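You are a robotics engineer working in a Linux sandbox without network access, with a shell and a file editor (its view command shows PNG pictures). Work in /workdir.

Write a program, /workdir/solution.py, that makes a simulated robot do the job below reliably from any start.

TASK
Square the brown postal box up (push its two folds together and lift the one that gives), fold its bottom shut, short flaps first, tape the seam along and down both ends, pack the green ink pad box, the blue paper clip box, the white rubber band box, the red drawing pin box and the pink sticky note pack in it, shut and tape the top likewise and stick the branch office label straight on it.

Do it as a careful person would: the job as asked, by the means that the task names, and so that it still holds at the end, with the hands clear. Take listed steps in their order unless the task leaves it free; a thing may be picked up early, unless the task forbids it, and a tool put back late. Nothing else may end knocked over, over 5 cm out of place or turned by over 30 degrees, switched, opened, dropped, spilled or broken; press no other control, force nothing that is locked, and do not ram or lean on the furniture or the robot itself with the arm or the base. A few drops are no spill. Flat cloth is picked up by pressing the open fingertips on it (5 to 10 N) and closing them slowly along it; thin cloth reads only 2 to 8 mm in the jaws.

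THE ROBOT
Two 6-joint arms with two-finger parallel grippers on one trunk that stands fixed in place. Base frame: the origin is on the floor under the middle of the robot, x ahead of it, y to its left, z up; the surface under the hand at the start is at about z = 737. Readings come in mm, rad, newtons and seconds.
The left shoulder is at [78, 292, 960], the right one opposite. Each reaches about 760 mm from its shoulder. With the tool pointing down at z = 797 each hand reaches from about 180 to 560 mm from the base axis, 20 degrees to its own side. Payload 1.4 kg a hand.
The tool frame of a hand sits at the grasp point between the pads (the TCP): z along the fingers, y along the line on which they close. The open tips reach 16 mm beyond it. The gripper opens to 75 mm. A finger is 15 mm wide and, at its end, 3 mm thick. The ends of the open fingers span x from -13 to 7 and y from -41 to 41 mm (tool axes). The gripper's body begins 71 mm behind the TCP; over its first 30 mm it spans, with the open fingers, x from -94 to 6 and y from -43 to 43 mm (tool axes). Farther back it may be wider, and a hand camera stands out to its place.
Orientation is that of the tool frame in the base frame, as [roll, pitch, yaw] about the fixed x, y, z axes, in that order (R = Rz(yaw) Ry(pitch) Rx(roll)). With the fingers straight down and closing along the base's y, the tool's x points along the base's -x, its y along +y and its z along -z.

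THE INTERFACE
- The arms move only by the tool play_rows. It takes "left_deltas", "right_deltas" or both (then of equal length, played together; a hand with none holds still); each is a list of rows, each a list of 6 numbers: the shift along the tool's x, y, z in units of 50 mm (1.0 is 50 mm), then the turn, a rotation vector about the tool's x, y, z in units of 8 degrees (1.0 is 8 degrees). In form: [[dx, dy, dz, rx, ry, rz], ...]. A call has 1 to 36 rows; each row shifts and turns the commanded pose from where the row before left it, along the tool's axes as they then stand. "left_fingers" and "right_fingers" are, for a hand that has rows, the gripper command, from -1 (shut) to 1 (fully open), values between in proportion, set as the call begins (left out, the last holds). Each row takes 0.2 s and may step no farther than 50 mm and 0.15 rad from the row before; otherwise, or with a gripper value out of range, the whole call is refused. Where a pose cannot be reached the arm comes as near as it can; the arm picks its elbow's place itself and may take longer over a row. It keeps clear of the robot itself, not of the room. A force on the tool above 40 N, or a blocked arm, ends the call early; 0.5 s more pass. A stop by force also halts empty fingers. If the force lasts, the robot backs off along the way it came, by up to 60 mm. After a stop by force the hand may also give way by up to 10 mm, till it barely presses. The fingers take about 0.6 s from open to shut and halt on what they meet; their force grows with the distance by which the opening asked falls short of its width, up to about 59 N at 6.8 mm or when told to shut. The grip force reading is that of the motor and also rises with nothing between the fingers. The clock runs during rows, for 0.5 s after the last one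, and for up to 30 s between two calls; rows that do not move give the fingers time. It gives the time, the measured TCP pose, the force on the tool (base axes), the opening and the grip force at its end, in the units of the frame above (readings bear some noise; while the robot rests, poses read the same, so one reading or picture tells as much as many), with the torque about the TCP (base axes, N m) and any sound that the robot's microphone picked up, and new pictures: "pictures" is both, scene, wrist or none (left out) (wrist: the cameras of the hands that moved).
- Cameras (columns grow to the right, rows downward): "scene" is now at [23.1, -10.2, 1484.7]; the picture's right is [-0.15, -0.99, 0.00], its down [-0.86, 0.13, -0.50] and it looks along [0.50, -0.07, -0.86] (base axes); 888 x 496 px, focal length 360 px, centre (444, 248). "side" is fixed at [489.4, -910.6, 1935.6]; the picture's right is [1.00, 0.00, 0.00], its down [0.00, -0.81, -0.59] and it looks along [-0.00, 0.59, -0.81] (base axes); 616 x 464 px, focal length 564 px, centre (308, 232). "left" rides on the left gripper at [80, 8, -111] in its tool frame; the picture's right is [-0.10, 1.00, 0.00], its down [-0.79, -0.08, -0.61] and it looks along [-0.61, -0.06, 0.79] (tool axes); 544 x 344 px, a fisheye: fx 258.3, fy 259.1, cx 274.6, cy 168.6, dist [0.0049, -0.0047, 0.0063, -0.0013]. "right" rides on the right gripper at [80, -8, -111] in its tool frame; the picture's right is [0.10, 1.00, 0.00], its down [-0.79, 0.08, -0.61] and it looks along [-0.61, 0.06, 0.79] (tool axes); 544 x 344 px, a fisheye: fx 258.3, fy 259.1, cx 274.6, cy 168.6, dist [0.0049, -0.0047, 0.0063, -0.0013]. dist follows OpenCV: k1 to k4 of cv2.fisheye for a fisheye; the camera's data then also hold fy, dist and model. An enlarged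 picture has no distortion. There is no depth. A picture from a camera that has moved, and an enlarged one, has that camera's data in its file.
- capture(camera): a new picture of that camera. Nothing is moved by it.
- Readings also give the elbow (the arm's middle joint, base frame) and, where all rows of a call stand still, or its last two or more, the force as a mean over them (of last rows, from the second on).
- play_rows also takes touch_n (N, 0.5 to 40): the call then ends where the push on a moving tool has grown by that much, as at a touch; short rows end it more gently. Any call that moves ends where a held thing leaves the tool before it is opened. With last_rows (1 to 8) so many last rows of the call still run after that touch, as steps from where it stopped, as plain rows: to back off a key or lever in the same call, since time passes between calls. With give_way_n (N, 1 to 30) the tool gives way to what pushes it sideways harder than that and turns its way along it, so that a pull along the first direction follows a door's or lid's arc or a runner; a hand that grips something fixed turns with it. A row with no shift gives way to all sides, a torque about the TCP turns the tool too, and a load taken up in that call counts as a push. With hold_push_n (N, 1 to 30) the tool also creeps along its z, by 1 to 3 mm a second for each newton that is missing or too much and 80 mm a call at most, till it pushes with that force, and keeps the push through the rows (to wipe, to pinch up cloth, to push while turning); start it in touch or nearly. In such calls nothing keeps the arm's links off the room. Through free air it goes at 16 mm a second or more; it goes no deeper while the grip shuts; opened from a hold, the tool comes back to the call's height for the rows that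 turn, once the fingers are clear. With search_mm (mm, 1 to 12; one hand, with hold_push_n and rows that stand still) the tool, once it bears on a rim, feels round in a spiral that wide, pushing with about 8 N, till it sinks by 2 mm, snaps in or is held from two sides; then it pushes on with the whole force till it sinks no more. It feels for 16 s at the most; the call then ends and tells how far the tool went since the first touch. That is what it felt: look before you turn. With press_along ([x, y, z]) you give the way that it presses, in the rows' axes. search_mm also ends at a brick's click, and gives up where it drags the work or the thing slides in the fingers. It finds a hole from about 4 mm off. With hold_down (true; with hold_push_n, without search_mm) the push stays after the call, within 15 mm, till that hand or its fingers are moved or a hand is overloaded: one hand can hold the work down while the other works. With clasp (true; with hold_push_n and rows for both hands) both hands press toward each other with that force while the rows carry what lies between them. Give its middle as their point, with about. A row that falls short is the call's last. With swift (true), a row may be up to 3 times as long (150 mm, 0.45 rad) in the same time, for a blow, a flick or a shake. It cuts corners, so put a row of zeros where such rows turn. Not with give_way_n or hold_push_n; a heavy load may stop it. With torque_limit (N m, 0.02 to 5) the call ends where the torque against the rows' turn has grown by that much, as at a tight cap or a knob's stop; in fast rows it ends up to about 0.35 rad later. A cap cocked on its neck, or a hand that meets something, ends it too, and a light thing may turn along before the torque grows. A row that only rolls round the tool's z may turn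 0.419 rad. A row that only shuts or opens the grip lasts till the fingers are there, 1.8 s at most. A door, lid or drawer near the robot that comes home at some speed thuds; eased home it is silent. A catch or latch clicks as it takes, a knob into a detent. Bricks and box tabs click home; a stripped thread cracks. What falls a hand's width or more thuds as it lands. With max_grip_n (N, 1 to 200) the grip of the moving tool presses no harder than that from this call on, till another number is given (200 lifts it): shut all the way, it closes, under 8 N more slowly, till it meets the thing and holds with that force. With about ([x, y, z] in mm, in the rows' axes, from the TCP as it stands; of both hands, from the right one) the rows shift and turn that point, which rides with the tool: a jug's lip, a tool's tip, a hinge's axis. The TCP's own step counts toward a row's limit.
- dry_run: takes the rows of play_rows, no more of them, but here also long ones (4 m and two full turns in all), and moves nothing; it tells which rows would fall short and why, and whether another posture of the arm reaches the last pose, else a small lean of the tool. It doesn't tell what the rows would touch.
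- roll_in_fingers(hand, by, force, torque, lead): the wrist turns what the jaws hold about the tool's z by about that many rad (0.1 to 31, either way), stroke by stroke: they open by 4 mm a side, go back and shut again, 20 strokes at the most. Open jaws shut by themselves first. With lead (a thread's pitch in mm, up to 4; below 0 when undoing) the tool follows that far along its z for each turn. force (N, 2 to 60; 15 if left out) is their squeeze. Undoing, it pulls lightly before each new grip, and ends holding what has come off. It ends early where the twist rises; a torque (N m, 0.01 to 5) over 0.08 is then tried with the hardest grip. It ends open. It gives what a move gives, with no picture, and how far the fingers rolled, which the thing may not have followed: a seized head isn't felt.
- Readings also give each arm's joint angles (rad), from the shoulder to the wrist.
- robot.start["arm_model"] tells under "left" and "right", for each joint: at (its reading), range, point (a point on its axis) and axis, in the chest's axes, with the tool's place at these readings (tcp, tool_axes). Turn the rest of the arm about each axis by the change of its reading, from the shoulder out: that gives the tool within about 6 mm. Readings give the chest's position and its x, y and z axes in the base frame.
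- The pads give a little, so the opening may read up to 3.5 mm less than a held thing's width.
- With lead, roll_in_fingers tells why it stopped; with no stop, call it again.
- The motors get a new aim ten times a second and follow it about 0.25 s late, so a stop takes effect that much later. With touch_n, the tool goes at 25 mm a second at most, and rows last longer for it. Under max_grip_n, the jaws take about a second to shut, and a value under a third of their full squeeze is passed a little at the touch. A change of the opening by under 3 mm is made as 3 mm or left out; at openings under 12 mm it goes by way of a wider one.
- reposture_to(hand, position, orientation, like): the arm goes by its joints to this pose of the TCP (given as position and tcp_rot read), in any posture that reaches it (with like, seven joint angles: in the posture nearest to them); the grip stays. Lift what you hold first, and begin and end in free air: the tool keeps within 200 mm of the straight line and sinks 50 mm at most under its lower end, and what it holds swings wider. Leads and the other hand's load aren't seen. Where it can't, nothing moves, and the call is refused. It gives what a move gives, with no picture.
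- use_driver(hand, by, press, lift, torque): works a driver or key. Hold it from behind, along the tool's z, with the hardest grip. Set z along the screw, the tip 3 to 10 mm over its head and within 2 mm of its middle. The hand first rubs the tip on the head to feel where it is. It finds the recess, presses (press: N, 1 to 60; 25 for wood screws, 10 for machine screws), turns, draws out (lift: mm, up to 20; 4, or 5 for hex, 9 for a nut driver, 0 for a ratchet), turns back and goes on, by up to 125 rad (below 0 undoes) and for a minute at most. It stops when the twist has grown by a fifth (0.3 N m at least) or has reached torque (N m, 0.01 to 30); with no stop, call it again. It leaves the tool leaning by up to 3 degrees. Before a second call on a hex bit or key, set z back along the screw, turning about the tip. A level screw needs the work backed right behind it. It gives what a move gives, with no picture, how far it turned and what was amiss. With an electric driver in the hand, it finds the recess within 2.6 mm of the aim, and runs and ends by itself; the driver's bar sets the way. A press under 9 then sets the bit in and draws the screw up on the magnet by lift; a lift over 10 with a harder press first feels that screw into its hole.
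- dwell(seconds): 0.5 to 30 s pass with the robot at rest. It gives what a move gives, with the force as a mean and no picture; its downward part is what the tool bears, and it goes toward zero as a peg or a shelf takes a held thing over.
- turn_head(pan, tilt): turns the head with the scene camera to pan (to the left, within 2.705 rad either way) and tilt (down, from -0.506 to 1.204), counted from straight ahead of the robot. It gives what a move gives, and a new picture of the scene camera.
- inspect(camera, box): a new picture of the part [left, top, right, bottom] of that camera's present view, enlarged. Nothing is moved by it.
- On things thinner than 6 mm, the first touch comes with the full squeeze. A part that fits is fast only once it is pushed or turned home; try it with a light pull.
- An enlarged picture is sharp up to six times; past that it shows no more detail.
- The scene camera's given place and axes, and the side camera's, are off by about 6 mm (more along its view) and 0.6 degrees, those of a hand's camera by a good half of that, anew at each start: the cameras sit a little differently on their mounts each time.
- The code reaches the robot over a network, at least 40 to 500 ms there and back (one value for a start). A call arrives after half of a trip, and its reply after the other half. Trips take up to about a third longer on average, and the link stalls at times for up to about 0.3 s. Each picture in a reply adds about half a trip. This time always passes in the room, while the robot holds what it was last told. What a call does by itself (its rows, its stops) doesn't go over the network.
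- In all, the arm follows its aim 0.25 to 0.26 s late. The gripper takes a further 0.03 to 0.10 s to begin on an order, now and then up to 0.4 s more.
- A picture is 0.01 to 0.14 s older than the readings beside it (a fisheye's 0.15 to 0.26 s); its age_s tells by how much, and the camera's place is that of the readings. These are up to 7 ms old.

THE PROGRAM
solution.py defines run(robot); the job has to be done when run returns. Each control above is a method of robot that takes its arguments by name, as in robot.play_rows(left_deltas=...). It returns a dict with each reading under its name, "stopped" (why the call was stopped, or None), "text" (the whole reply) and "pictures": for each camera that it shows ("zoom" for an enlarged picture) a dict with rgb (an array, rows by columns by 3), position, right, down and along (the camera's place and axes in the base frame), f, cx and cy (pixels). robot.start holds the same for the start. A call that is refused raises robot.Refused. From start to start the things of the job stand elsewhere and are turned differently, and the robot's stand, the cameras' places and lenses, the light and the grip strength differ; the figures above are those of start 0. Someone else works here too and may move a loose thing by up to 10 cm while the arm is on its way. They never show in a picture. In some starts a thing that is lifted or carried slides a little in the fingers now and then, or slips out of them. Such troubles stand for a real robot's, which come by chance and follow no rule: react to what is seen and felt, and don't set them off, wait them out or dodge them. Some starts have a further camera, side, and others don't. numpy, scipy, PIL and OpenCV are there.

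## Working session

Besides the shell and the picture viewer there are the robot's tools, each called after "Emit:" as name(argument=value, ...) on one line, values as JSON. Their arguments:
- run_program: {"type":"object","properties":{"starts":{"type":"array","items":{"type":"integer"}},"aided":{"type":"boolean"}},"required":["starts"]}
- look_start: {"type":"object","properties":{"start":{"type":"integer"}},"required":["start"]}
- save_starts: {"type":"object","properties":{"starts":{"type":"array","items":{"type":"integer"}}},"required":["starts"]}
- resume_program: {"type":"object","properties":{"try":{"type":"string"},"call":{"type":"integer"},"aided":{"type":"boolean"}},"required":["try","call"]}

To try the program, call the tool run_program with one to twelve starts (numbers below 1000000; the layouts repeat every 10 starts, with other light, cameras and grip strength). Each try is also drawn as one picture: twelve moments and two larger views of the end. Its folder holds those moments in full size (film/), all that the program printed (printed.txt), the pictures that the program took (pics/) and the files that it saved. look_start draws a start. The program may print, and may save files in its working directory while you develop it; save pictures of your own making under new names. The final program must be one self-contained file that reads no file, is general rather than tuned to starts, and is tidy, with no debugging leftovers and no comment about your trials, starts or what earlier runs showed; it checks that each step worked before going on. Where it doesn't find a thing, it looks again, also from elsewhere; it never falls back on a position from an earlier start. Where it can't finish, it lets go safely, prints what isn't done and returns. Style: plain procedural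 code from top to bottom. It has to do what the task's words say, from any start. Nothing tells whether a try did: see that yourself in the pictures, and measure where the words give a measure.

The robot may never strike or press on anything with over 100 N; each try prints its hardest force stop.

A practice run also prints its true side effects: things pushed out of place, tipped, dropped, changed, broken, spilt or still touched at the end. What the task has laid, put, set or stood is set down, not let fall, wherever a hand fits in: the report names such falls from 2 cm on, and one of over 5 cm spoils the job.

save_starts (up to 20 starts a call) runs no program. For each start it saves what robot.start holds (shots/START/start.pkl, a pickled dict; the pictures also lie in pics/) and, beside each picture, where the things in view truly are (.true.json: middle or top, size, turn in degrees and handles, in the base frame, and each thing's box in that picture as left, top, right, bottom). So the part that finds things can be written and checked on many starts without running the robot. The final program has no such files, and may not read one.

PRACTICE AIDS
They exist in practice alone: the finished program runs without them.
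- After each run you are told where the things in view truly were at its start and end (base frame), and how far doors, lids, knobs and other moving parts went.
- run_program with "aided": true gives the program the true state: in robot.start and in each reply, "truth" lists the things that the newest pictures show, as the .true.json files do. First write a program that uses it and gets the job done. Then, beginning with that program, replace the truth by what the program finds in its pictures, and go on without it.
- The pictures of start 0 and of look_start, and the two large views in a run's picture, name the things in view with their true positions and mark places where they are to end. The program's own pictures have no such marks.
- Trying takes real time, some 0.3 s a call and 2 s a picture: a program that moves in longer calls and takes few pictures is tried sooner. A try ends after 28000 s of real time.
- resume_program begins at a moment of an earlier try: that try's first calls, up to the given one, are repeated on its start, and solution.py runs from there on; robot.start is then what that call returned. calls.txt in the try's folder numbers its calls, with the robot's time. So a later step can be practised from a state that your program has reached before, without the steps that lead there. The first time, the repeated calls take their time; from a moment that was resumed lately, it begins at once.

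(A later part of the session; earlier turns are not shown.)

```bash
cd /workdir && cat src/55_things.py src/60_square.py
```

```text
# ---------------------------------------------------------------- finding the things

def block(x, y, length, width, bottom, top):
    """The top and the sides of an upright block."""
    lid = vec(x, y, top) + np.array([(-1, -1, 0), (1, -1, 0), (1, 1, 0), (-1, 1, 0)]) * vec(length, width, 0) / 2
    drop = (top - bottom) * Z
    return [lid] + [np.array([a, b, b - drop, a - drop]) for a, b in zip(lid, np.roll(lid, 1, 0)) if top > bottom]


def circle(centre, radius):
    return centre + 1.02 * radius * level(np.arange(0, 360, 30))


def ring(centre, radius):
    """A thin ring, as faces."""
    inner, outer = circle(centre, radius - 0.3), circle(centre, radius + 0.3)
    return [np.array([inner[i - 1], inner[i], outer[i], outer[i - 1]]) for i in range(len(inner))]


# A thing in its own frame: its tint, the patches that have this tint, its faces and the blocks that it fills.
# A tint is log(red / green) and log(blue / green) less those of the table's wood.
Thing = namedtuple("Thing", "name tint patches faces blocks")
RED, WHITE = (0.72, 0.24), (-0.18, 0.28)


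def packet(name, tint, length, width, height):
    faces = block(0, 0, length, width, 0, height)
    return Thing(name, tint, faces[:1], faces, [(0, 0, length, width, 0, height)])


GREEN_BOX = packet("green ink pad box", (-0.8, -0.08), 84, 52, 22)
BLUE_BOX = packet("blue paper clip box", (-0.52, 0.76), 72, 46, 26)
WHITE_BOX = packet("white rubber band box", WHITE, 70, 48, 30)
RED_BOX = packet("red drawing pin box", RED, 60, 44, 28)
PINK_PACK = packet("pink sticky note pack", (0.27, 0.46), 52, 40, 32)
GOODS = (GREEN_BOX, BLUE_BOX, WHITE_BOX, RED_BOX, PINK_PACK)
BOARD_HEIGHT = 8
HUB, HANDLE = vec(36.5, 8.5, 54), (-93.5, -17.7, 120, 20, 12, 46)
GUN = Thing("tape gun", RED, [circle(HUB, 36), block(*HANDLE)[0]], block(*HANDLE) + ring(HUB, 36) + ring(HUB, 54),
            [HANDLE, *[(36.5, 8.5, *size, 0, 56) for size in ((106, 50), (86, 86), (50, 106))], (115, -35, 76, 54, 0, 56)])
FEEDER = (26, 0, 118, 120, 0, 74)
LABEL = Thing("branch office label", WHITE, block(0, 0, 114, 76, 75, 75), block(0, 0, 114, 76, 75, 75), [FEEDER, (0, 0, 114, 76, 70, 76)])


RIGID, WALLS, FLAPS = np.zeros(5), vec(1, 0, 0, 0, 0), vec(0, 1, 1, 1, 1)


def carton(lying, lower_flaps):
    """The postal box's shape, long side along y. Its values: the walls' angle, then the near, far, right and left upper flaps'."""
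    def faces(values):
        shear, near, far, right, left = values.T[..., None]
        slant = 150 * (sin(shear) * X - cos(shear) * Y)
        first = 110 * Y - (75 * X + 0 * slant if lying else slant / 2)
        corners = [first, first - 220 * Y, first - 220 * Y + slant, first + slant]
        quads = []
        for a, b, rim, upper_flap in zip(corners, corners[1:] + corners[:1], (45.5, 41.5) * 2, (near, right, far, left)):
            run = unit(b - a)
            inward = np.cross(Z, run)
            a, b = a - 2.5 * inward, b - 2.5 * inward
            quads.append((a - rim * Z, b - rim * Z, b + rim * Z, a + rim * Z))
            for up, angle in ((Z, upper_flap), (-Z, lower_flaps)):
                flap = 76 * (cos(angle) * up + sin(angle) * inward)
                hinge = a + rim * up + 2.5 * run, b + rim * up - 2.5 * run
                quads.append((*hinge, hinge[1] + flap, hinge[0] + flap))
        quads = np.array(quads).transpose(2, 0, 1, 3)
        return quads @ turn(Y, 90) + 78.5 * Z if lying else quads + (47.3 if lower_flaps else 121.5) * Z
    return faces


def spot_on(place, point):
    """A point of a thing's own frame in the base frame; a place is x, y, z and yaw."""
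    return place[:3] + point @ turn(Z, place[3]).T


def aim_on(place, aim):
    """An aim of a thing's own frame in the base frame."""
    R = turn(Z, place[3])
    return aim._replace(p=place[:3] + R @ aim.p, R=R @ aim.R, force=R @ aim.force)


def paths_on(place, paths):
    return {hand: [aim_on(place, aim) for aim in aims] for hand, aims in paths.items()}


def solids_of(blocks, place):
    return [Solid(spot_on(place, vec(x, y, (bottom + top) / 2)), turn(Z, place[3]), vec(length, width, top - bottom) / 2)
            for x, y, length, width, bottom, top in blocks]


def note(thing, place):
    S.place[thing.name], S.solids[thing.name] = place, solids_of(thing.blocks, place)


def extent(box):
    """The least and the greatest corner of the postal box, in its own frame."""
    corners = carton(box.lying, box.lower_flaps)(box.angles[None]).reshape(-1, 3)
    return corners.min(0), corners.max(0)


def note_box(**changes):
    """Record the postal box's place, stance or angles, and the room that it now takes."""
    vars(S.box).update(changes)
    low, high = extent(S.box)
    S.solids["box"] = solids_of([(*(low + high)[:2] / 2, *(high - low)[:2], low[2], high[2])], S.box.place)


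def tints(view):
    """Each pixel's tint and, third, its brightness, all against the wood and card in the picture."""
    tone = cv2.transform(np.log(cv2.blur(view.rgb, (3, 3)) + np.float32(10)), np.array([(1, -1, 0), (0, -1, 1), [1 / 3] * 3]))
    wood = (abs(tone[..., 0] - 0.2) < 0.13) & (abs(tone[..., 1] + 0.33) < 0.18)
    return tone - (np.median(tone[wood], 0) if wood.any() else np.float32([0.19, -0.32, 4.85]))


def likeness(view, tint):
    """How much each pixel looks like a tint, from 0 to 1."""
    tone = tints(view)
    if tint == WHITE:
        return np.exp(-(norm(tone[..., :2] - tint) / 0.13) ** 2) * np.clip(3 * tone[..., 2] + 0.7, 0, 1)
    strength = np.clip(tone[..., :2] @ tint / dot(vec(*tint), tint), 0.65, 1.4)
    return np.exp(-(norm(tone[..., :2] - strength[..., None] * tint) / 0.16) ** 2)


def best_views(views, point, count):
    """The views that show most of what is round a point, and largest."""
    def worth(view):
        pixels = project(view, circle(point, 35)[None])
        return sample(np.float32(~arm_mask(view)), pixels).mean() ** 3 * cv2.contourArea(np.float32(pixels[0])) ** 0.5
    return sorted(views, key=worth)[-count:]


def find(thing, views, near, reach, rise=3):
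    """The place of a thing within reach of a point on its ground, or None if the pictures do not show it."""
    cell = max(2, reach // 170)
    steps = np.arange(-reach - 170, reach + 170, cell)
    grid = near + steps[:, None, None] * Y + steps[:, None] * X
    raised = grid + np.mean([patch[0, 2] for patch in thing.patches]) * Z
    votes = seen = 0
    for view in views:
        shown = ~arm_mask(view)
        laid = sample(np.float32(np.dstack([likeness(view, thing.tint) * shown, shown])), project(view, raised))
        steepness = unit(view.p - raised)[..., 2] ** 2
        votes, seen = votes + laid[..., 0] * steepness, seen + laid[..., 1] * steepness
    votes = np.float32(votes / (seen + 0.05))
    best, guess = 0.25, None
    for yaw in range(-180, 180, 6) if thing is GUN else range(-90, 90, 6):
        inside = np.zeros((170 // cell * 2 + 1,) * 2, np.float32)
        for patch in thing.patches:
            cv2.fillConvexPoly(inside, np.int32((patch @ turn(Z, -yaw))[:, :2] / cell + len(inside) / 2), 1)
        around = cv2.dilate(inside, np.ones((12 // cell * 2 + 1,) * 2)) - inside
        match = cv2.filter2D(votes, -1, inside / inside.sum() - around / around.sum()) * (norm(grid - near) <= reach)
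        if match.max() > best:
            best, guess = match.max(), np.r_[grid.reshape(-1, 3)[match.argmax()], yaw]
    if guess is None:
        return None
    chosen = best_views(views, spot_on(guess, thing.patches[0].mean(0)), 5)
    place, quality = fit(chosen, lambda values: np.array([thing.faces]), guess, vec(5 + rise, 5 + rise, rise, 7), 300)
    print("   find", thing.name[:5], place, "m %.2f q %.2f" % (best, quality)) if rise < 10 or best < .45 or quality < .25 else None  # DEV
    return place if quality > 0.12 else None


VIEWPOINTS = by_preference((66, 58, 50, 42, 34, 26), (0, -15, 15, -30), (0, -30, 30), (0, 40, 80))


def viewpoint(hand, point, reach, attempt=0):
    """An aim from which a hand sees a point; each further attempt gives another one."""
    ahead = azimuth(point - SHOULDER[hand])

    def plan(dip, swing, roll, back):
        heading = ahead + SIDE[hand] * swing + (0, 25, -25)[attempt % 3]
        return rate({hand: [looking_at(point, reach + back + 40 * attempt, heading, dip, heading + 180 + SIDE[hand] * roll)]})
    return feasible(easiest(itertools.starmap(plan, VIEWPOINTS), enough=15)).paths[hand][0]


def look_for(thing, hand, attempts=3):
    """Find a thing anew near where it was last seen, from several sides if need be."""
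    last = S.place[thing.name]
    for attempt in range(attempts):
        views = look_from({hand: viewpoint(hand, last[:3] + 40 * Z, 290, attempt)})
        place = find(thing, views + [close_up("scene", last[:3], 240)], last[:3], 130 + 60 * attempt)
        if place is not None:
            return note(thing, place)
    raise Failed(f"the {thing.name} was not found")


def fit_box(views, leeway, reach=110, spin=30):
    """Fit the postal box to the pictures; leeway is that of its angles. Tells whether it was found."""
    guess = np.r_[S.box.place[:2], S.table, S.box.place[3], S.box.angles]
    values, quality = fit(views, carton(S.box.lying, S.box.lower_flaps), guess, np.r_[reach, reach, 3, spin, leeway], int(reach * spin * 2))
    print("   box", values[[0, 1, 3, 4, 5, 6, 7, 8]].round().astype(int), "moved", (values - guess)[[0, 1, 3]].round().astype(int), "q %.2f" % quality, end=" ")  # DEV
    if quality > 0.12:
        note_box(place=vec(*values[:2], S.table, values[3]), angles=values[4:])
    return quality > 0.12


def look_at_box(leeway=RIGID, hands=HANDS):
    """Find the postal box anew, from several sides if need be."""
    for attempt in range(3):
        middle = S.solids["box"][0].centre
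        views = look_from({hand: viewpoint(hand, middle, 380, attempt) for hand in hands})
        if fit_box(views + [close_up("scene", middle, 240)], leeway, 110 + 30 * attempt, 30 + 20 * attempt):
            return
    raise Failed("the postal box was not found as it should stand")


def card_solid(points):
    """The leaning instruction card, from the spots that stand high over the table."""
    points = points[(points[:, 2] > S.table + 90) & (points[:, 0] > 450)]
    if len(points) < 20:
        return S.solids["card"]
    trios = np.random.default_rng(0).choice(points, (300, 3))
    normals = unit(np.cross(trios[:, 1] - trios[:, 0], trios[:, 2] - trios[:, 0]) + 1e-6)
    on_plane = abs(dot(points - trios[:, :1], normals[:, None])) < 6
    points = points[on_plane[on_plane.sum(1).argmax()]]
    R = axes(np.linalg.svd(points - points.mean(0))[2][2], Z)
    low, high = (points @ R).min(0) - vec(130, 30, 3), (points @ R).max(0) + vec(30, 30, 3)
    face = Solid(R @ (low + high) / 2, R, (high - low) / 2)
    back = R[:, 2] * np.sign(R[0, 2])
    return [face._replace(centre=face.centre + 60 * back, half=face.half + 60 * Z)]


def survey():
    """Look round with both hands, calibrate, and find everything on the table."""
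    views = []
    for angles in SURVEY:
        poses = {hand: posture(hand, vec(*angles)) for hand in HANDS}
        views += look_from({hand: Aim(pose.p, pose.R, at=NIL) for hand, pose in poses.items()})
        if angles[1] < 0:  # with the arms drawn back, the scene camera sees most
            views += [close_up("scene", WORK_AREA + side * Y, 300) for side in (-250, 250)]
    S.views = views  # DEV
    take_stock(views, calibrate(views))


def take_stock(views, points):
    """Find the table, the things of the job and what stands round them in the survey's pictures."""
    low = points[abs(points[:, 2] - WORK_AREA[2] - 10) < 60, 2]
    ground = np.r_[WORK_AREA[:2], np.percentile(low, 7) - BOARD_HEIGHT]
    for thing in (GREEN_BOX, BLUE_BOX, PINK_PACK, RED_BOX, WHITE_BOX, GUN, LABEL):
        known = [S.place[good.name][:3] for good in GOODS if good.name in S.place]
        near, reach = (np.mean(known, 0), 220) if known and thing in GOODS else (ground + BOARD_HEIGHT * Z * (thing in GOODS), 680)
        place = find(thing, views, near, reach, rise=12)
        if place is None:
            raise Failed(f"the {thing.name} was not found")
        note(thing, place)
    S.table = np.median([S.place[good.name][2] - BOARD_HEIGHT for good in GOODS] + 2 * [S.place[GUN.name][2], S.place[LABEL.name][2]])
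    S.solids["card"] = card_solid(points)
    goods = np.array([S.place[good.name] for good in GOODS])
    board = np.r_[goods[:, :2].mean(0), S.table, np.median(goods[:, 3])]
    S.solids["wall"] = solids_of([(0, 410, 2000, 400, -500, 1000)], board)  # the room may end not far beyond the goods
    S.box = SimpleNamespace(place=vec(*(0.6 * board + 0.4 * S.place[GUN.name])[:3], 0), lying=True, lower_flaps=0, angles=2 * WALLS)
    if not fit_box(best_views(views, S.box.place[:3] - 75 * Y, 5), RIGID, 200, 45):
        raise Failed("the flat postal box was not found")
    note_homes()


def note_homes():
    S.home, S.gun_home = np.r_[spot_on(S.box.place, -75 * Y), S.box.place[3]], S.place[GUN.name]
    # What lies on the table shows how far it reaches at least.
    feet = [spot_on(S.box.place, carton(True, 0)(S.box.angles[None]).reshape(-1, 3))]
    feet += [spot_on(S.place[thing.name], np.vstack(thing.faces)) for thing in GOODS + (GUN, LABEL)]
    S.table_top = cv2.convexHull(np.float32(np.vstack(feet)[:, :2]))
# ---------------------------------------------------------------- squaring the box up

def approach(plan_for, leeway=RIGID):
    """Take the hands to where a plan for the box begins, following the box if it has been moved meanwhile."""
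    expected = np.inf
    for _ in range(4):
        look_at_box(leeway)
        paths, confirmed = feasible(plan_for()).paths, norm(S.box.place - expected) < 6
        views, expected = look_from(starts(paths)), S.box.place
        stays = fit_box(views + [close_up("scene", S.solids["box"][0].centre, 240)], RIGID) and norm(S.box.place - expected) < 14
        if stays or confirmed:
            note_box(place=expected)
            return paths
    raise Failed("the postal box does not stay in its place")


def fold_tool(hand, lean, tilt):
    """Fingers leaning away from the robot and tilted toward the box, so that one corner of their tips leads."""
    return turn(Y, -lean) @ turn(X, SIDE[hand] * tilt) @ pointing(0, 90, SIDE[hand] * 15)


def shearing(hand, lean, angle, shift):
    """A hand's aim on its fold, in the lying box's frame, with the walls at this angle and the box shifted."""
    along, onward = sin(angle) * Z - cos(angle) * Y, cos(angle) * Z + sin(angle) * Y
    force = onward * np.interp(angle, (S.box.angles[0], S.box.angles[0] + 18, 112, 135), (0, 4.2, 4.2, 8))
    force -= along * np.interp(angle, (10, 35, 50, 80), (22, 14, 11, 8))
    if hand == "left":
        lift = np.clip((angle - 65) / 15, 0, 1)  # the fingertip would stick if it slid on the table
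        point, tilt, force = vec(0, 110, 9 * lift), 30, -force * Y - 2 * (1 - lift) * Z
    else:
        point, tilt = -110 * Y + 150 * along, np.interp(angle, (10, 90), (17, 42))
    return Aim(point + vec(-20, 0, 3.5) + shift, fold_tool(hand, lean, tilt), force, vec(7, SIDE[hand] * 3.5, 16), 0)


def plan_squaring():
    """The box is first nudged away from the tape gun; once its walls stand, it slides into the middle of its space."""
    rest = S.box.angles[0]
    angles = [rest, rest + 8, rest + 18, *np.linspace(max(35, rest + 20), 80, 4), 98, 112, 126, 140]
    nudge = np.clip(50 - room_round(spot_on(S.box.place, vec(20, -260, 20)), "box"), 0, 15) * Y

    def plan(hand, lean, slide):
        aims = [shearing(hand, lean, angle, slide if angle > 90 else nudge) for angle in angles if hand == "right" or angle < 100]
        hover = shifted(aims[0], vec(0, 5, 40)) if hand == "left" else shifted(aims[0], vec(0, -9, 40) - nudge)._replace(R=fold_tool(hand, lean, 6))
        return rate(paths_on(S.box.place, {hand: [hover] + aims}), ("box", "table"))

    def slid(slide):
        return both(lambda hand: easiest((plan(hand, lean, slide) for lean in (15, 22, 28, 34, 40, 45)), enough=4))
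    return easiest(map(slid, (vec(0, -75, 0), vec(0, -100, 0), vec(-20, -120, 0))), enough=4)


def span():
    """How far apart the two hands' working points truly are."""
    return norm(feel("left").p - feel("right").p)


def feel_table(hovers):
    """Touch the table under hovering hands. Returns by how much each hand finds it higher than it was seen."""
    floors = {hand: shifted(aim, (S.table + 7 * abs(aim.R[2, 1]) - aim.p[2]) * Z) for hand, aim in hovers.items()}
    move({hand: [shifted(aim, 16 * Z)] for hand, aim in floors.items()}, mm=12)
    settle(*floors)
    move({hand: [aim, pushing(aim, -4 * Z)] for hand, aim in floors.items()}, mm=6, rest=2)
    rise = {hand: feel(hand).p[2] - aim.p[2] for hand, aim in floors.items()}
    print("   rise", np.array(list(rise.values())))  # DEV
    if abs(rise["left"]) > 7:
        move({hand: [aim] for hand, aim in hovers.items()})
        raise Failed("the table is not where it was seen")
    return {hand: np.clip(rise.get(hand, rise["left"]), rise["left"] - 2.5, rise["left"] + 1.5) for hand in HANDS}


def folds_give(paths, offset):
    """Push the folds together and lift the right one. The walls rise only if the fingertip bears right in its crease."""
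    contact = {"left": paths["left"][1], "right": paths["right"][1]._replace(p=paths["right"][1].p + offset * Z)}
    beside = shifted(paths["right"][0], (contact["right"].p - paths["right"][0].p) * Z)
    move({"left": [shifted(contact["left"], 2 * Z), pushing(contact["left"], -3 * Z)], "right": [beside]}, mm=8)
    settle("right", within=0.6)
    move({"right": [shifted(contact["right"], NIL), pushing(contact["right"], 6 * unit(contact["right"].force))]}, mm=4)
    print("   offset", offset, "span %.1f" % span(), feel("right").p - contact["right"].p, feel("left").p - contact["left"].p)  # DEV
    if abs(span() - norm(contact["left"].p - contact["right"].p)) < 9:
        move({hand: [contact[hand]] + aims[2:5] for hand, aims in paths.items()}, mm=8)
        height = min(feel("right").p[2] - contact["left"].p[2], 150)
        diagonal = np.hypot(220 + np.sqrt(150**2 - height**2), height)
        print("   height %.1f diagonal %.1f span %.1f" % (height, diagonal, span()), feel("right").p - S.arm["right"].aim.p, feel("right").force)  # DEV
        if height > 60 and abs(span() - diagonal) < height**2 / 1000:
            return True
        move({hand: aims[3:1:-1] for hand, aims in paths.items()}, mm=12)
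    move({hand: [shifted(contact[hand], NIL), aims[0]] for hand, aims in paths.items()}, mm=12)
    return False


def fold_past_square(paths):
    """The card springs back, so the walls are taken well past square before they are let go."""
    left, right = paths["left"][-1], paths["right"]
    trace("35")  # DEV
    move(part(paths, 5, 8), mm=14); trace("80")  # DEV
    move(part(paths, 8, 9), mm=14); trace("98")  # DEV
    note_box(place=S.box.place + np.r_[(left.p - paths["left"][1].p)[:2], 0, 0], angles=90 * WALLS)
    move({"left": [shifted(left, turn(Z, S.box.place[3]) @ vec(0, y, z)) for y, z in ((10, 5), (70, 55), (130, 95))]}, rest=0)
    trace("alone")  # DEV
    move({"right": right[9:]}, mm=14, rest=2)
    trace("over")  # DEV
    easing = zip(right[:6:-1], (3, 0, 3, 15, 40), (6, 4, 2, 0, 0))
    move({"right": [pushing(shifted(aim, rise * Z), -press * Z) for aim, rise, press in easing]}, mm=12)


def square_up():
    for offset in (0.7, -0.8, 2.2, -2.3, 3.7, 0, 1.5, -1.5):
        paths = approach(plan_squaring, min(S.box.angles[0] - 2, 5) * WALLS)
        rise = feel_table(starts(paths) if S.box.angles[0] < 6 else {"left": paths["left"][0]})
        paths = {hand: [aim._replace(p=aim.p + rise[hand] * Z) for aim in aims] for hand, aims in paths.items()}
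        S.table += (rise["left"] + rise["right"]) / 2
        if folds_give(paths, offset):
            fold_past_square(paths)
        note_box(angles=60 * WALLS)
        look_at_box(58 * WALLS)
        if S.box.angles[0] > 65:
            return
    raise Failed("the flat box did not open")
```

```bash
cd /workdir && cat src/62_carry.py src/64_fold.py
```

```text
# ---------------------------------------------------------------- turning and tipping the box between both hands

def middle(box):
    """The height of the walls' middle over the table."""
    return 78.5 if box.lying else 47.3 if box.lower_flaps else 121.5


def moved(box, place, tip=0):
    """The box as it will be at another place, tipped away from the robot by 0 or 90 degrees."""
    box = SimpleNamespace(**{**vars(box), "place": place})
    if tip and not box.lying:
        box.lower_flaps, box.angles = 90, 90 * WALLS
    box.lying ^= bool(tip)
    return box


def room_round(points, *ignored):
    """How far points are from the things on the table."""
    return min(distance(solid, points).min() for name in S.solids if name not in ignored for solid in S.solids[name])


def within_table(points):
    """How far points lie within what is known of the table."""
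    return min(cv2.pointPolygonTest(S.table_top, (float(x), float(y)), True) for x, y, _ in points)


LATTICE = np.mgrid[-1:1:5j, -1:1:7j, -1:1:5j].reshape(3, -1).T
# How a hand meets an end wall: its slant from the wall's normal (below 0 with the camera toward the wall) and its roll round it.
# Only the fingers' very tips grip the card, so they must stand nearly square to it; their flanks can merely push.
GRIPPING_STYLES = by_preference((-28, 20, -14, 8), (0, 25, -20, 50, 75, -45, 100, 130))
PUSHING_STYLES = by_preference((20, -45, -65, -82, 32, -28), (90, 65, 115, 40))


def sweep(box, place, tip):
    """The box's poses on its way to a place, and the room that it has on this way."""
    end, poses = moved(box, place, tip), []
    for share in np.linspace(0, 1, 7):
        x, y, _, yaw = box.place + (place - box.place) * share
        height = middle(box) * cos(tip * share) + middle(end) * sin(tip * share)
        poses.append((vec(x, y, S.table + height), turn(Z, yaw) @ turn(Y, tip * share)))
    low, high = extent(box)
    body = (low + high) / 2 + LATTICE * (high - low) / 2 - middle(box) * Z
    swept = np.array([centre + body @ R.T for centre, R in poses])
    return poses, min(room_round(swept[1:], "box") - 5, within_table(swept[-1, [0, 4, 30, 34, -35, -31, -5, -1]]) + 45)


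def plan_raising(box, place):
    """One hand pinches the upper flap that points at the robot, and stands the box on its far end."""
    poses, room = sweep(box, place, 90)

    def plan(hand, heading, dip, along):
        point = vec(-88, -SIDE[hand] * along - 150 * cos(box.angles[0]), 150 * sin(box.angles[0]) - 73)
        tool = pointing(SIDE[hand] * heading, 0, -90 * SIDE[hand])
        held = [Aim(centre + R @ point, R @ turn(Y, max(dip - 15 * i, 0)) @ tool, gap=0) for i, (centre, R) in enumerate(poses)]
        free = [[opened(shifted(aim, -back * aim.R[:, 2]), 34) for back in (65, 0)] for aim in (held[0], held[-1])]
        lifted = [shifted(aim, 8 * Z) for aim in held[1:]]
        return rate({hand: free[0] + held[:1] + lifted + [pushing(held[-1], -1.5 * Z)] + free[1][::-1]}, ("box",), hand)
    styles = by_preference((25, 40, 10, 52), (0, 10, 20), (0, 40), HANDS[::-1])
    plan = easiest(plan(style[-1], *style[:-1]) for style in styles if room > -4)
    return plan._replace(ease=min(plan.ease, room))


def plan_carry(box, place, tip=0):
    """Both hands clasp the box by its end walls. Lifted by shut fingertips near its front, it swings onto its side."""
    if box.lying:
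        return plan_raising(box, place)
    poses, room = sweep(box, place, tip)

    def plan(hand, slant, roll):
        inward, onward = SIDE[hand] * Y, cos(roll) * X - sin(roll) * Z
        tool = axes(cos(slant) * inward + abs(sin(slant)) * onward, slant * onward)
        point = (vec(-55, 0, -14) if tip else vec(0, 0, 8)) - 115 * inward
        at, opening = vec(-8 * np.sign(slant), 0, 14), 0 if tip else min(70, 44 / abs(cos(roll)))
        held = [Aim(centre + R @ point, turn(Z, azimuth(R[:, 1]) - 90) @ tool, R @ inward * (6 if tip else 9), at, opening) for centre, R in poses]
        free = [[shifted(aim, -back * unit(aim.force)) for back in (28, 0)] for aim in (held[0], held[-1])]
        lifted = [aim._replace(p=aim.p + (S.table + 194 - aim.p[2] if tip else 1) * Z) for aim in held]
        return rate({hand: free[0] + held[:1] + lifted + held[-1:] + free[1][::-1]}, ("box",), place)
    styles = {"left": GRIPPING_STYLES, "right": GRIPPING_STYLES if tip else PUSHING_STYLES}
    plan = both(lambda hand: easiest(plan(hand, *style) for style in styles[hand] if room > -4))
    return plan._replace(ease=min(plan.ease, room))


def places(yaws, sideways=(0, -40, 40, -80, 80)):
    """Places for the box round the middle of where it lay flat."""
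    return [np.r_[spot_on(S.home, vec(x, y, 0)), yaw] for x, y, yaw in by_preference((0, -25, 25, -50, 50, -75), sideways, yaws)]


def place_for(candidates, tip, *uses):
    """The place to which the box can be carried, and at which the plans that follow are easiest."""
    def plans():
        best = -np.inf
        for place in candidates:
            ease = np.inf
            for use in uses + (lambda _: plan_carry(S.box, place, tip),):
                ease = min(ease, use(moved(S.box, place, tip)).ease)
                if ease <= best:
                    break
            best = max(best, ease)
            yield Plan(ease, {}, place)
    return feasible(easiest(plans())).choice


def carry(place, tip=0):
    """Clasp the box by its end walls and set it down at a place."""
    paths = approach(lambda: plan_carry(S.box, place, tip))
    move(part(paths, 1, 3), mm=10)
    print("   span %.1f" % span(), [(feel(hand).p - S.arm[hand].aim.p, feel(hand).force) for hand in HANDS])  # DEV
    if abs(span() - 230) > 14:
        move({hand: aims[1::-1] for hand, aims in paths.items()})
        raise Failed("the hands missed the box's end walls")
    move(part(paths, 3, -2), mm=12, deg=5)
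    print("   span %.1f" % span(), [(feel(hand).p - S.arm[hand].aim.p, feel(hand).force) for hand in HANDS])  # DEV
    note_box(**vars(moved(S.box, place, tip)))
    trace("carried")  # DEV
    move(part(paths, -2), mm=10)


def raise_box(place):
    """Stand the lying box on its far end at a place."""
    paths = approach(lambda: plan_raising(S.box, place))
    hand, = paths
    move(part(paths, 1, 2), mm=15)
    fingers(hand, 0, rows=5, max_grip_n=25)
    print("   gap", gap(hand))  # DEV
    held = 1 < gap(hand) < 9
    if held:
        move(part(paths, 3, -2), mm=14, deg=5)
        print("   gap", gap(hand))  # DEV
        held = 1 < gap(hand) < 9
        note_box(**vars(moved(S.box, place, 90)))
    trace("raised")  # DEV
    fingers(hand, 34)
    move({hand: [shifted(S.arm[hand].aim, -65 * S.arm[hand].aim.R[:, 2])]})
    if not held:
        raise Failed("the flap slipped out of the fingers")
# ---------------------------------------------------------------- folding the flaps
# Aims are in the box's frame, from the middle of its walls. A flap's angle is 0 when it stands and 90 when it is shut.

FORKING = ((90, 50, 15, 28), (92, 25, 22, 18), (97, 25, 42, 16), (97, 20, 62, 14), (97, 8, 62, 14))


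def forking(hand, lean, short, gap=75, roll=15, depth=30):
    """Jaws astride the far flap and rolled with it; the inner fingertip bears on the short flap, depth from the far wall."""
    inward = SIDE[hand] * Y
    outside = sin(short) * Z - cos(short) * inward
    point = vec(76.7 - depth, 0, 41.5) - 111.7 * inward + np.interp(short, (20, 90), (60, 42)) * (cos(short) * Z + sin(short) * inward)
    tool = axes(cos(lean) * (sin(roll) * X - cos(roll) * Z) + sin(lean) * inward, -inward)
    return Aim(point + 5 * outside, tool, -outside * np.interp(short, (-5, 15, 90), (0, 5, 7)), vec(0, SIDE[hand] * (gap / 2 + 2), 16), gap)


def pinching(hand, lean, roll, radius, along, gap, press=0):
    """Jaws round the far flap from its end."""
    inward, down = SIDE[hand] * Y, sin(roll) * X - cos(roll) * Z
    return Aim(vec(76.7, 0, 45.5) - along * inward - radius * down, axes(cos(lean) * down + sin(lean) * inward, down), -press * Z, TIP, gap)


def on_flap(side, angle, radius, along):
    """A point just outside the near (side -1) or far (side 1) long flap."""
    return vec(side * (76.7 - radius * sin(angle) + 6 * cos(angle)), along, 45.5 + radius * cos(angle) + 6 * sin(angle))


def closing_near(angle, heading, dip):
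    slope, force = np.interp(angle, (10, 80, 90), (0, 70, 90)), np.interp(angle, (-10, 0, 10, 50, 90), (0, 5, 8, 8, 14))
    point = on_flap(-1, angle, np.interp(angle, (30, 90), (65, 50)), np.interp(angle, (40, 90), (50, 0)))
    return Aim(point, pointing(heading, dip), force * (cos(slope) * X - sin(slope) * Z), TIP, 0)


def closing_far(angle, heading, dip):
    slope, force = np.interp(angle, (30, 90), (35, 90)), np.interp(angle, (25, 60, 85, 90), (0, 7, 10, 15))
    point = on_flap(1, angle, np.interp(angle, (30, 90), (62, 42)), 85)
    return Aim(point, pointing(heading, dip), -force * (cos(slope) * X + sin(slope) * Z), vec(0, 39, 16), 75)


def plan_on(box, hand, paths, touching=("box",)):
    """The easiest of one hand's paths, given from the middle of the box's walls."""
    return easiest(rate(paths_on(box.place + vec(0, 0, middle(box), 0), {hand: aims}), touching) for aims in paths)


def plan_creasing(box, pusher="right"):
    def path(hand, lean):
        if hand == pusher:
            aims = [forking(hand, lean, short, 40, 0, 142) for short in (-35, -5, 15, 35, 55, 75, 97)]
            back = [shifted(aim, 12 * Z) for aim in aims[4::-2]]
            return aims[:2] + [pushing(aim, aim.force + 2.5 * SIDE[hand] * Y) for aim in aims[2:]] + back
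        grip = shifted(pinching(hand, lean - 4, 0, 48, 40, 44), -153 * X)
        return [shifted(grip, 55 * Z), grip] + [opened(grip, 0)] * 8
    squared = moved(box, np.r_[spot_on(box.place, 75 * (X - level(90 - box.angles[0]) * (1, -1, 0))), box.place[3]])
    return both(lambda hand: plan_on(squared, hand, (path(hand, lean) for lean in (64, 58, 53))))


def plan_short_flaps(box):
    def path(hand, lean):
        aims = [shifted(forking(hand, lean, short), 8 * Z) for short in (-26, 15)] + [forking(hand, lean, short) for short in (55, 75, 90)]
        return aims + [forking(hand, lean, *stage) for stage in FORKING]
    return both(lambda hand: plan_on(box, hand, (path(hand, lean) for lean in (64, 58, 53))))


def plan_near_flap(box):
    styles = by_preference((50, 35, 65), (40, 30, 50))
    return plan_on(box, "right", ([closing_near(angle, *style) for angle in (-25, -10, 0, 10, 30, 50, 70, 80, 90)] for style in styles))


def plan_far_flap(box):
    def path(heading, dip):
        aims = [closing_far(angle, heading, dip) for angle in (10, 25, 45, 60, 75, 85, 90)]
        return [shifted(aims[0], 25 * Z)] + aims
    return plan_on(box, "left", (path(*style) for style in by_preference((-70, -60, -85), (40, 30, 48))))


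def resisting(aim, pushes):
    """An aim held against the level part of the other hand's pushes."""
    return [pushing(aim, aim.force - push.force * (X + Y)) for push in pushes]


def astray(*hands):
    """How far the hands are from their aims at the most."""
    return max(norm(feel(hand).p - S.arm[hand].aim.p) for hand in hands)


def crease_short_flap(pusher, holder):
    """Fold one short flap while the other hand holds the near long flap; the two fingertips also press the box square."""
    paths = approach(lambda: plan_creasing(S.box, pusher), (15, 8, 8, 50, 50))
    move({holder: paths[holder][1:2]}, mm=14)
    fingers(holder, 0, rows=5, max_grip_n=35)
    print("   gap", gap(holder))  # DEV
    for push in (paths[pusher][1:3], paths[pusher][3:4], paths[pusher][4:5], paths[pusher][5:7]):
        move({pusher: push, holder: resisting(paths[holder][2], push)}, mm=7, rest=2)
        trace("push")  # DEV
        folds = astray(pusher) < 20
        if not folds:
            break
    move({pusher: paths[pusher][7 if folds else -1:]}, mm=14)
    fingers(holder, 44)
    move({holder: paths[holder][:1]})
    if not folds:
        raise Failed("a short flap did not fold")
    note_box(angles=vec(88, 0, 0, 48, 48 * (pusher == "left")))


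def fold_flaps():
    """Fold the short flaps flat, bring the far flap over them to hold them, then crease both long flaps shut."""
    paths = approach(lambda: plan_short_flaps(S.box), (8, 8, 8, 25, 25))
    place = S.box.place + vec(0, 0, middle(S.box), 0)
    move(part(paths, 1, 5), mm=9, rest=2)
    trace("short")  # DEV
    if astray(*HANDS) > 20:
        move({hand: aims[1::-1] for hand, aims in paths.items()})
        raise Failed("the short flaps did not go flat")
    move(part(paths, 5), mm=5, deg=5)
    trace("rolled")  # DEV
    note_box(angles=vec(90, 0, 60, 90, 90))
    # The left hand keeps hold of the far flap, so that the box stays put while the right one pushes the near flap.
    lean = np.degrees(np.arcsin(S.arm["right"].aim.R[:, 2] @ level(place[3] + 90)))
    move(paths_on(place, {"left": [pinching("left", 80, 60, 28, 86, gap, 4) for gap in (11, 0)]}), mm=5, deg=3, rest=2)
    move(paths_on(place, {"right": [pinching("right", lean, 59, 20, along, 17) for along in (72, 145)]}), mm=18)
    trace("out")  # DEV
    near = feasible(plan_near_flap(S.box)).paths["right"]
    travel({"right": near[0]}, rest=0)
    move({"right": near, "left": resisting(S.arm["left"].aim, near)}, mm=7)
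    trace("near")  # DEV
    letting_go = ((80, 50, 28, 88), (80, 38, 30, 95), (75, 32, 32, 115), (75, 32, 35, 145))
    move(paths_on(place, {"left": [pinching("left", *stage, 26) for stage in letting_go]}), mm=18)
    note_box(angles=vec(90, 90, 30, 90, 90))
    trace("left out")  # DEV
    far = feasible(plan_far_flap(S.box)).paths["left"]
    travel({"left": far[0]}, rest=0)
    move({"left": far, "right": resisting(near[-1], far)}, mm=7)
    trace("far")  # DEV
    shut = all(abs(feel(hand).p[2] - S.arm[hand].aim.p[2]) < 10 for hand in HANDS)
    move({hand: [shifted(S.arm[hand].aim, rise * Z) for rise in (0, 75)] for hand in HANDS}, mm=10)
    note_box(angles=vec(90, 52, 52, 90, 90))
    trace("free")  # DEV
    if not shut:
        raise Failed("the long flaps did not go down")
```

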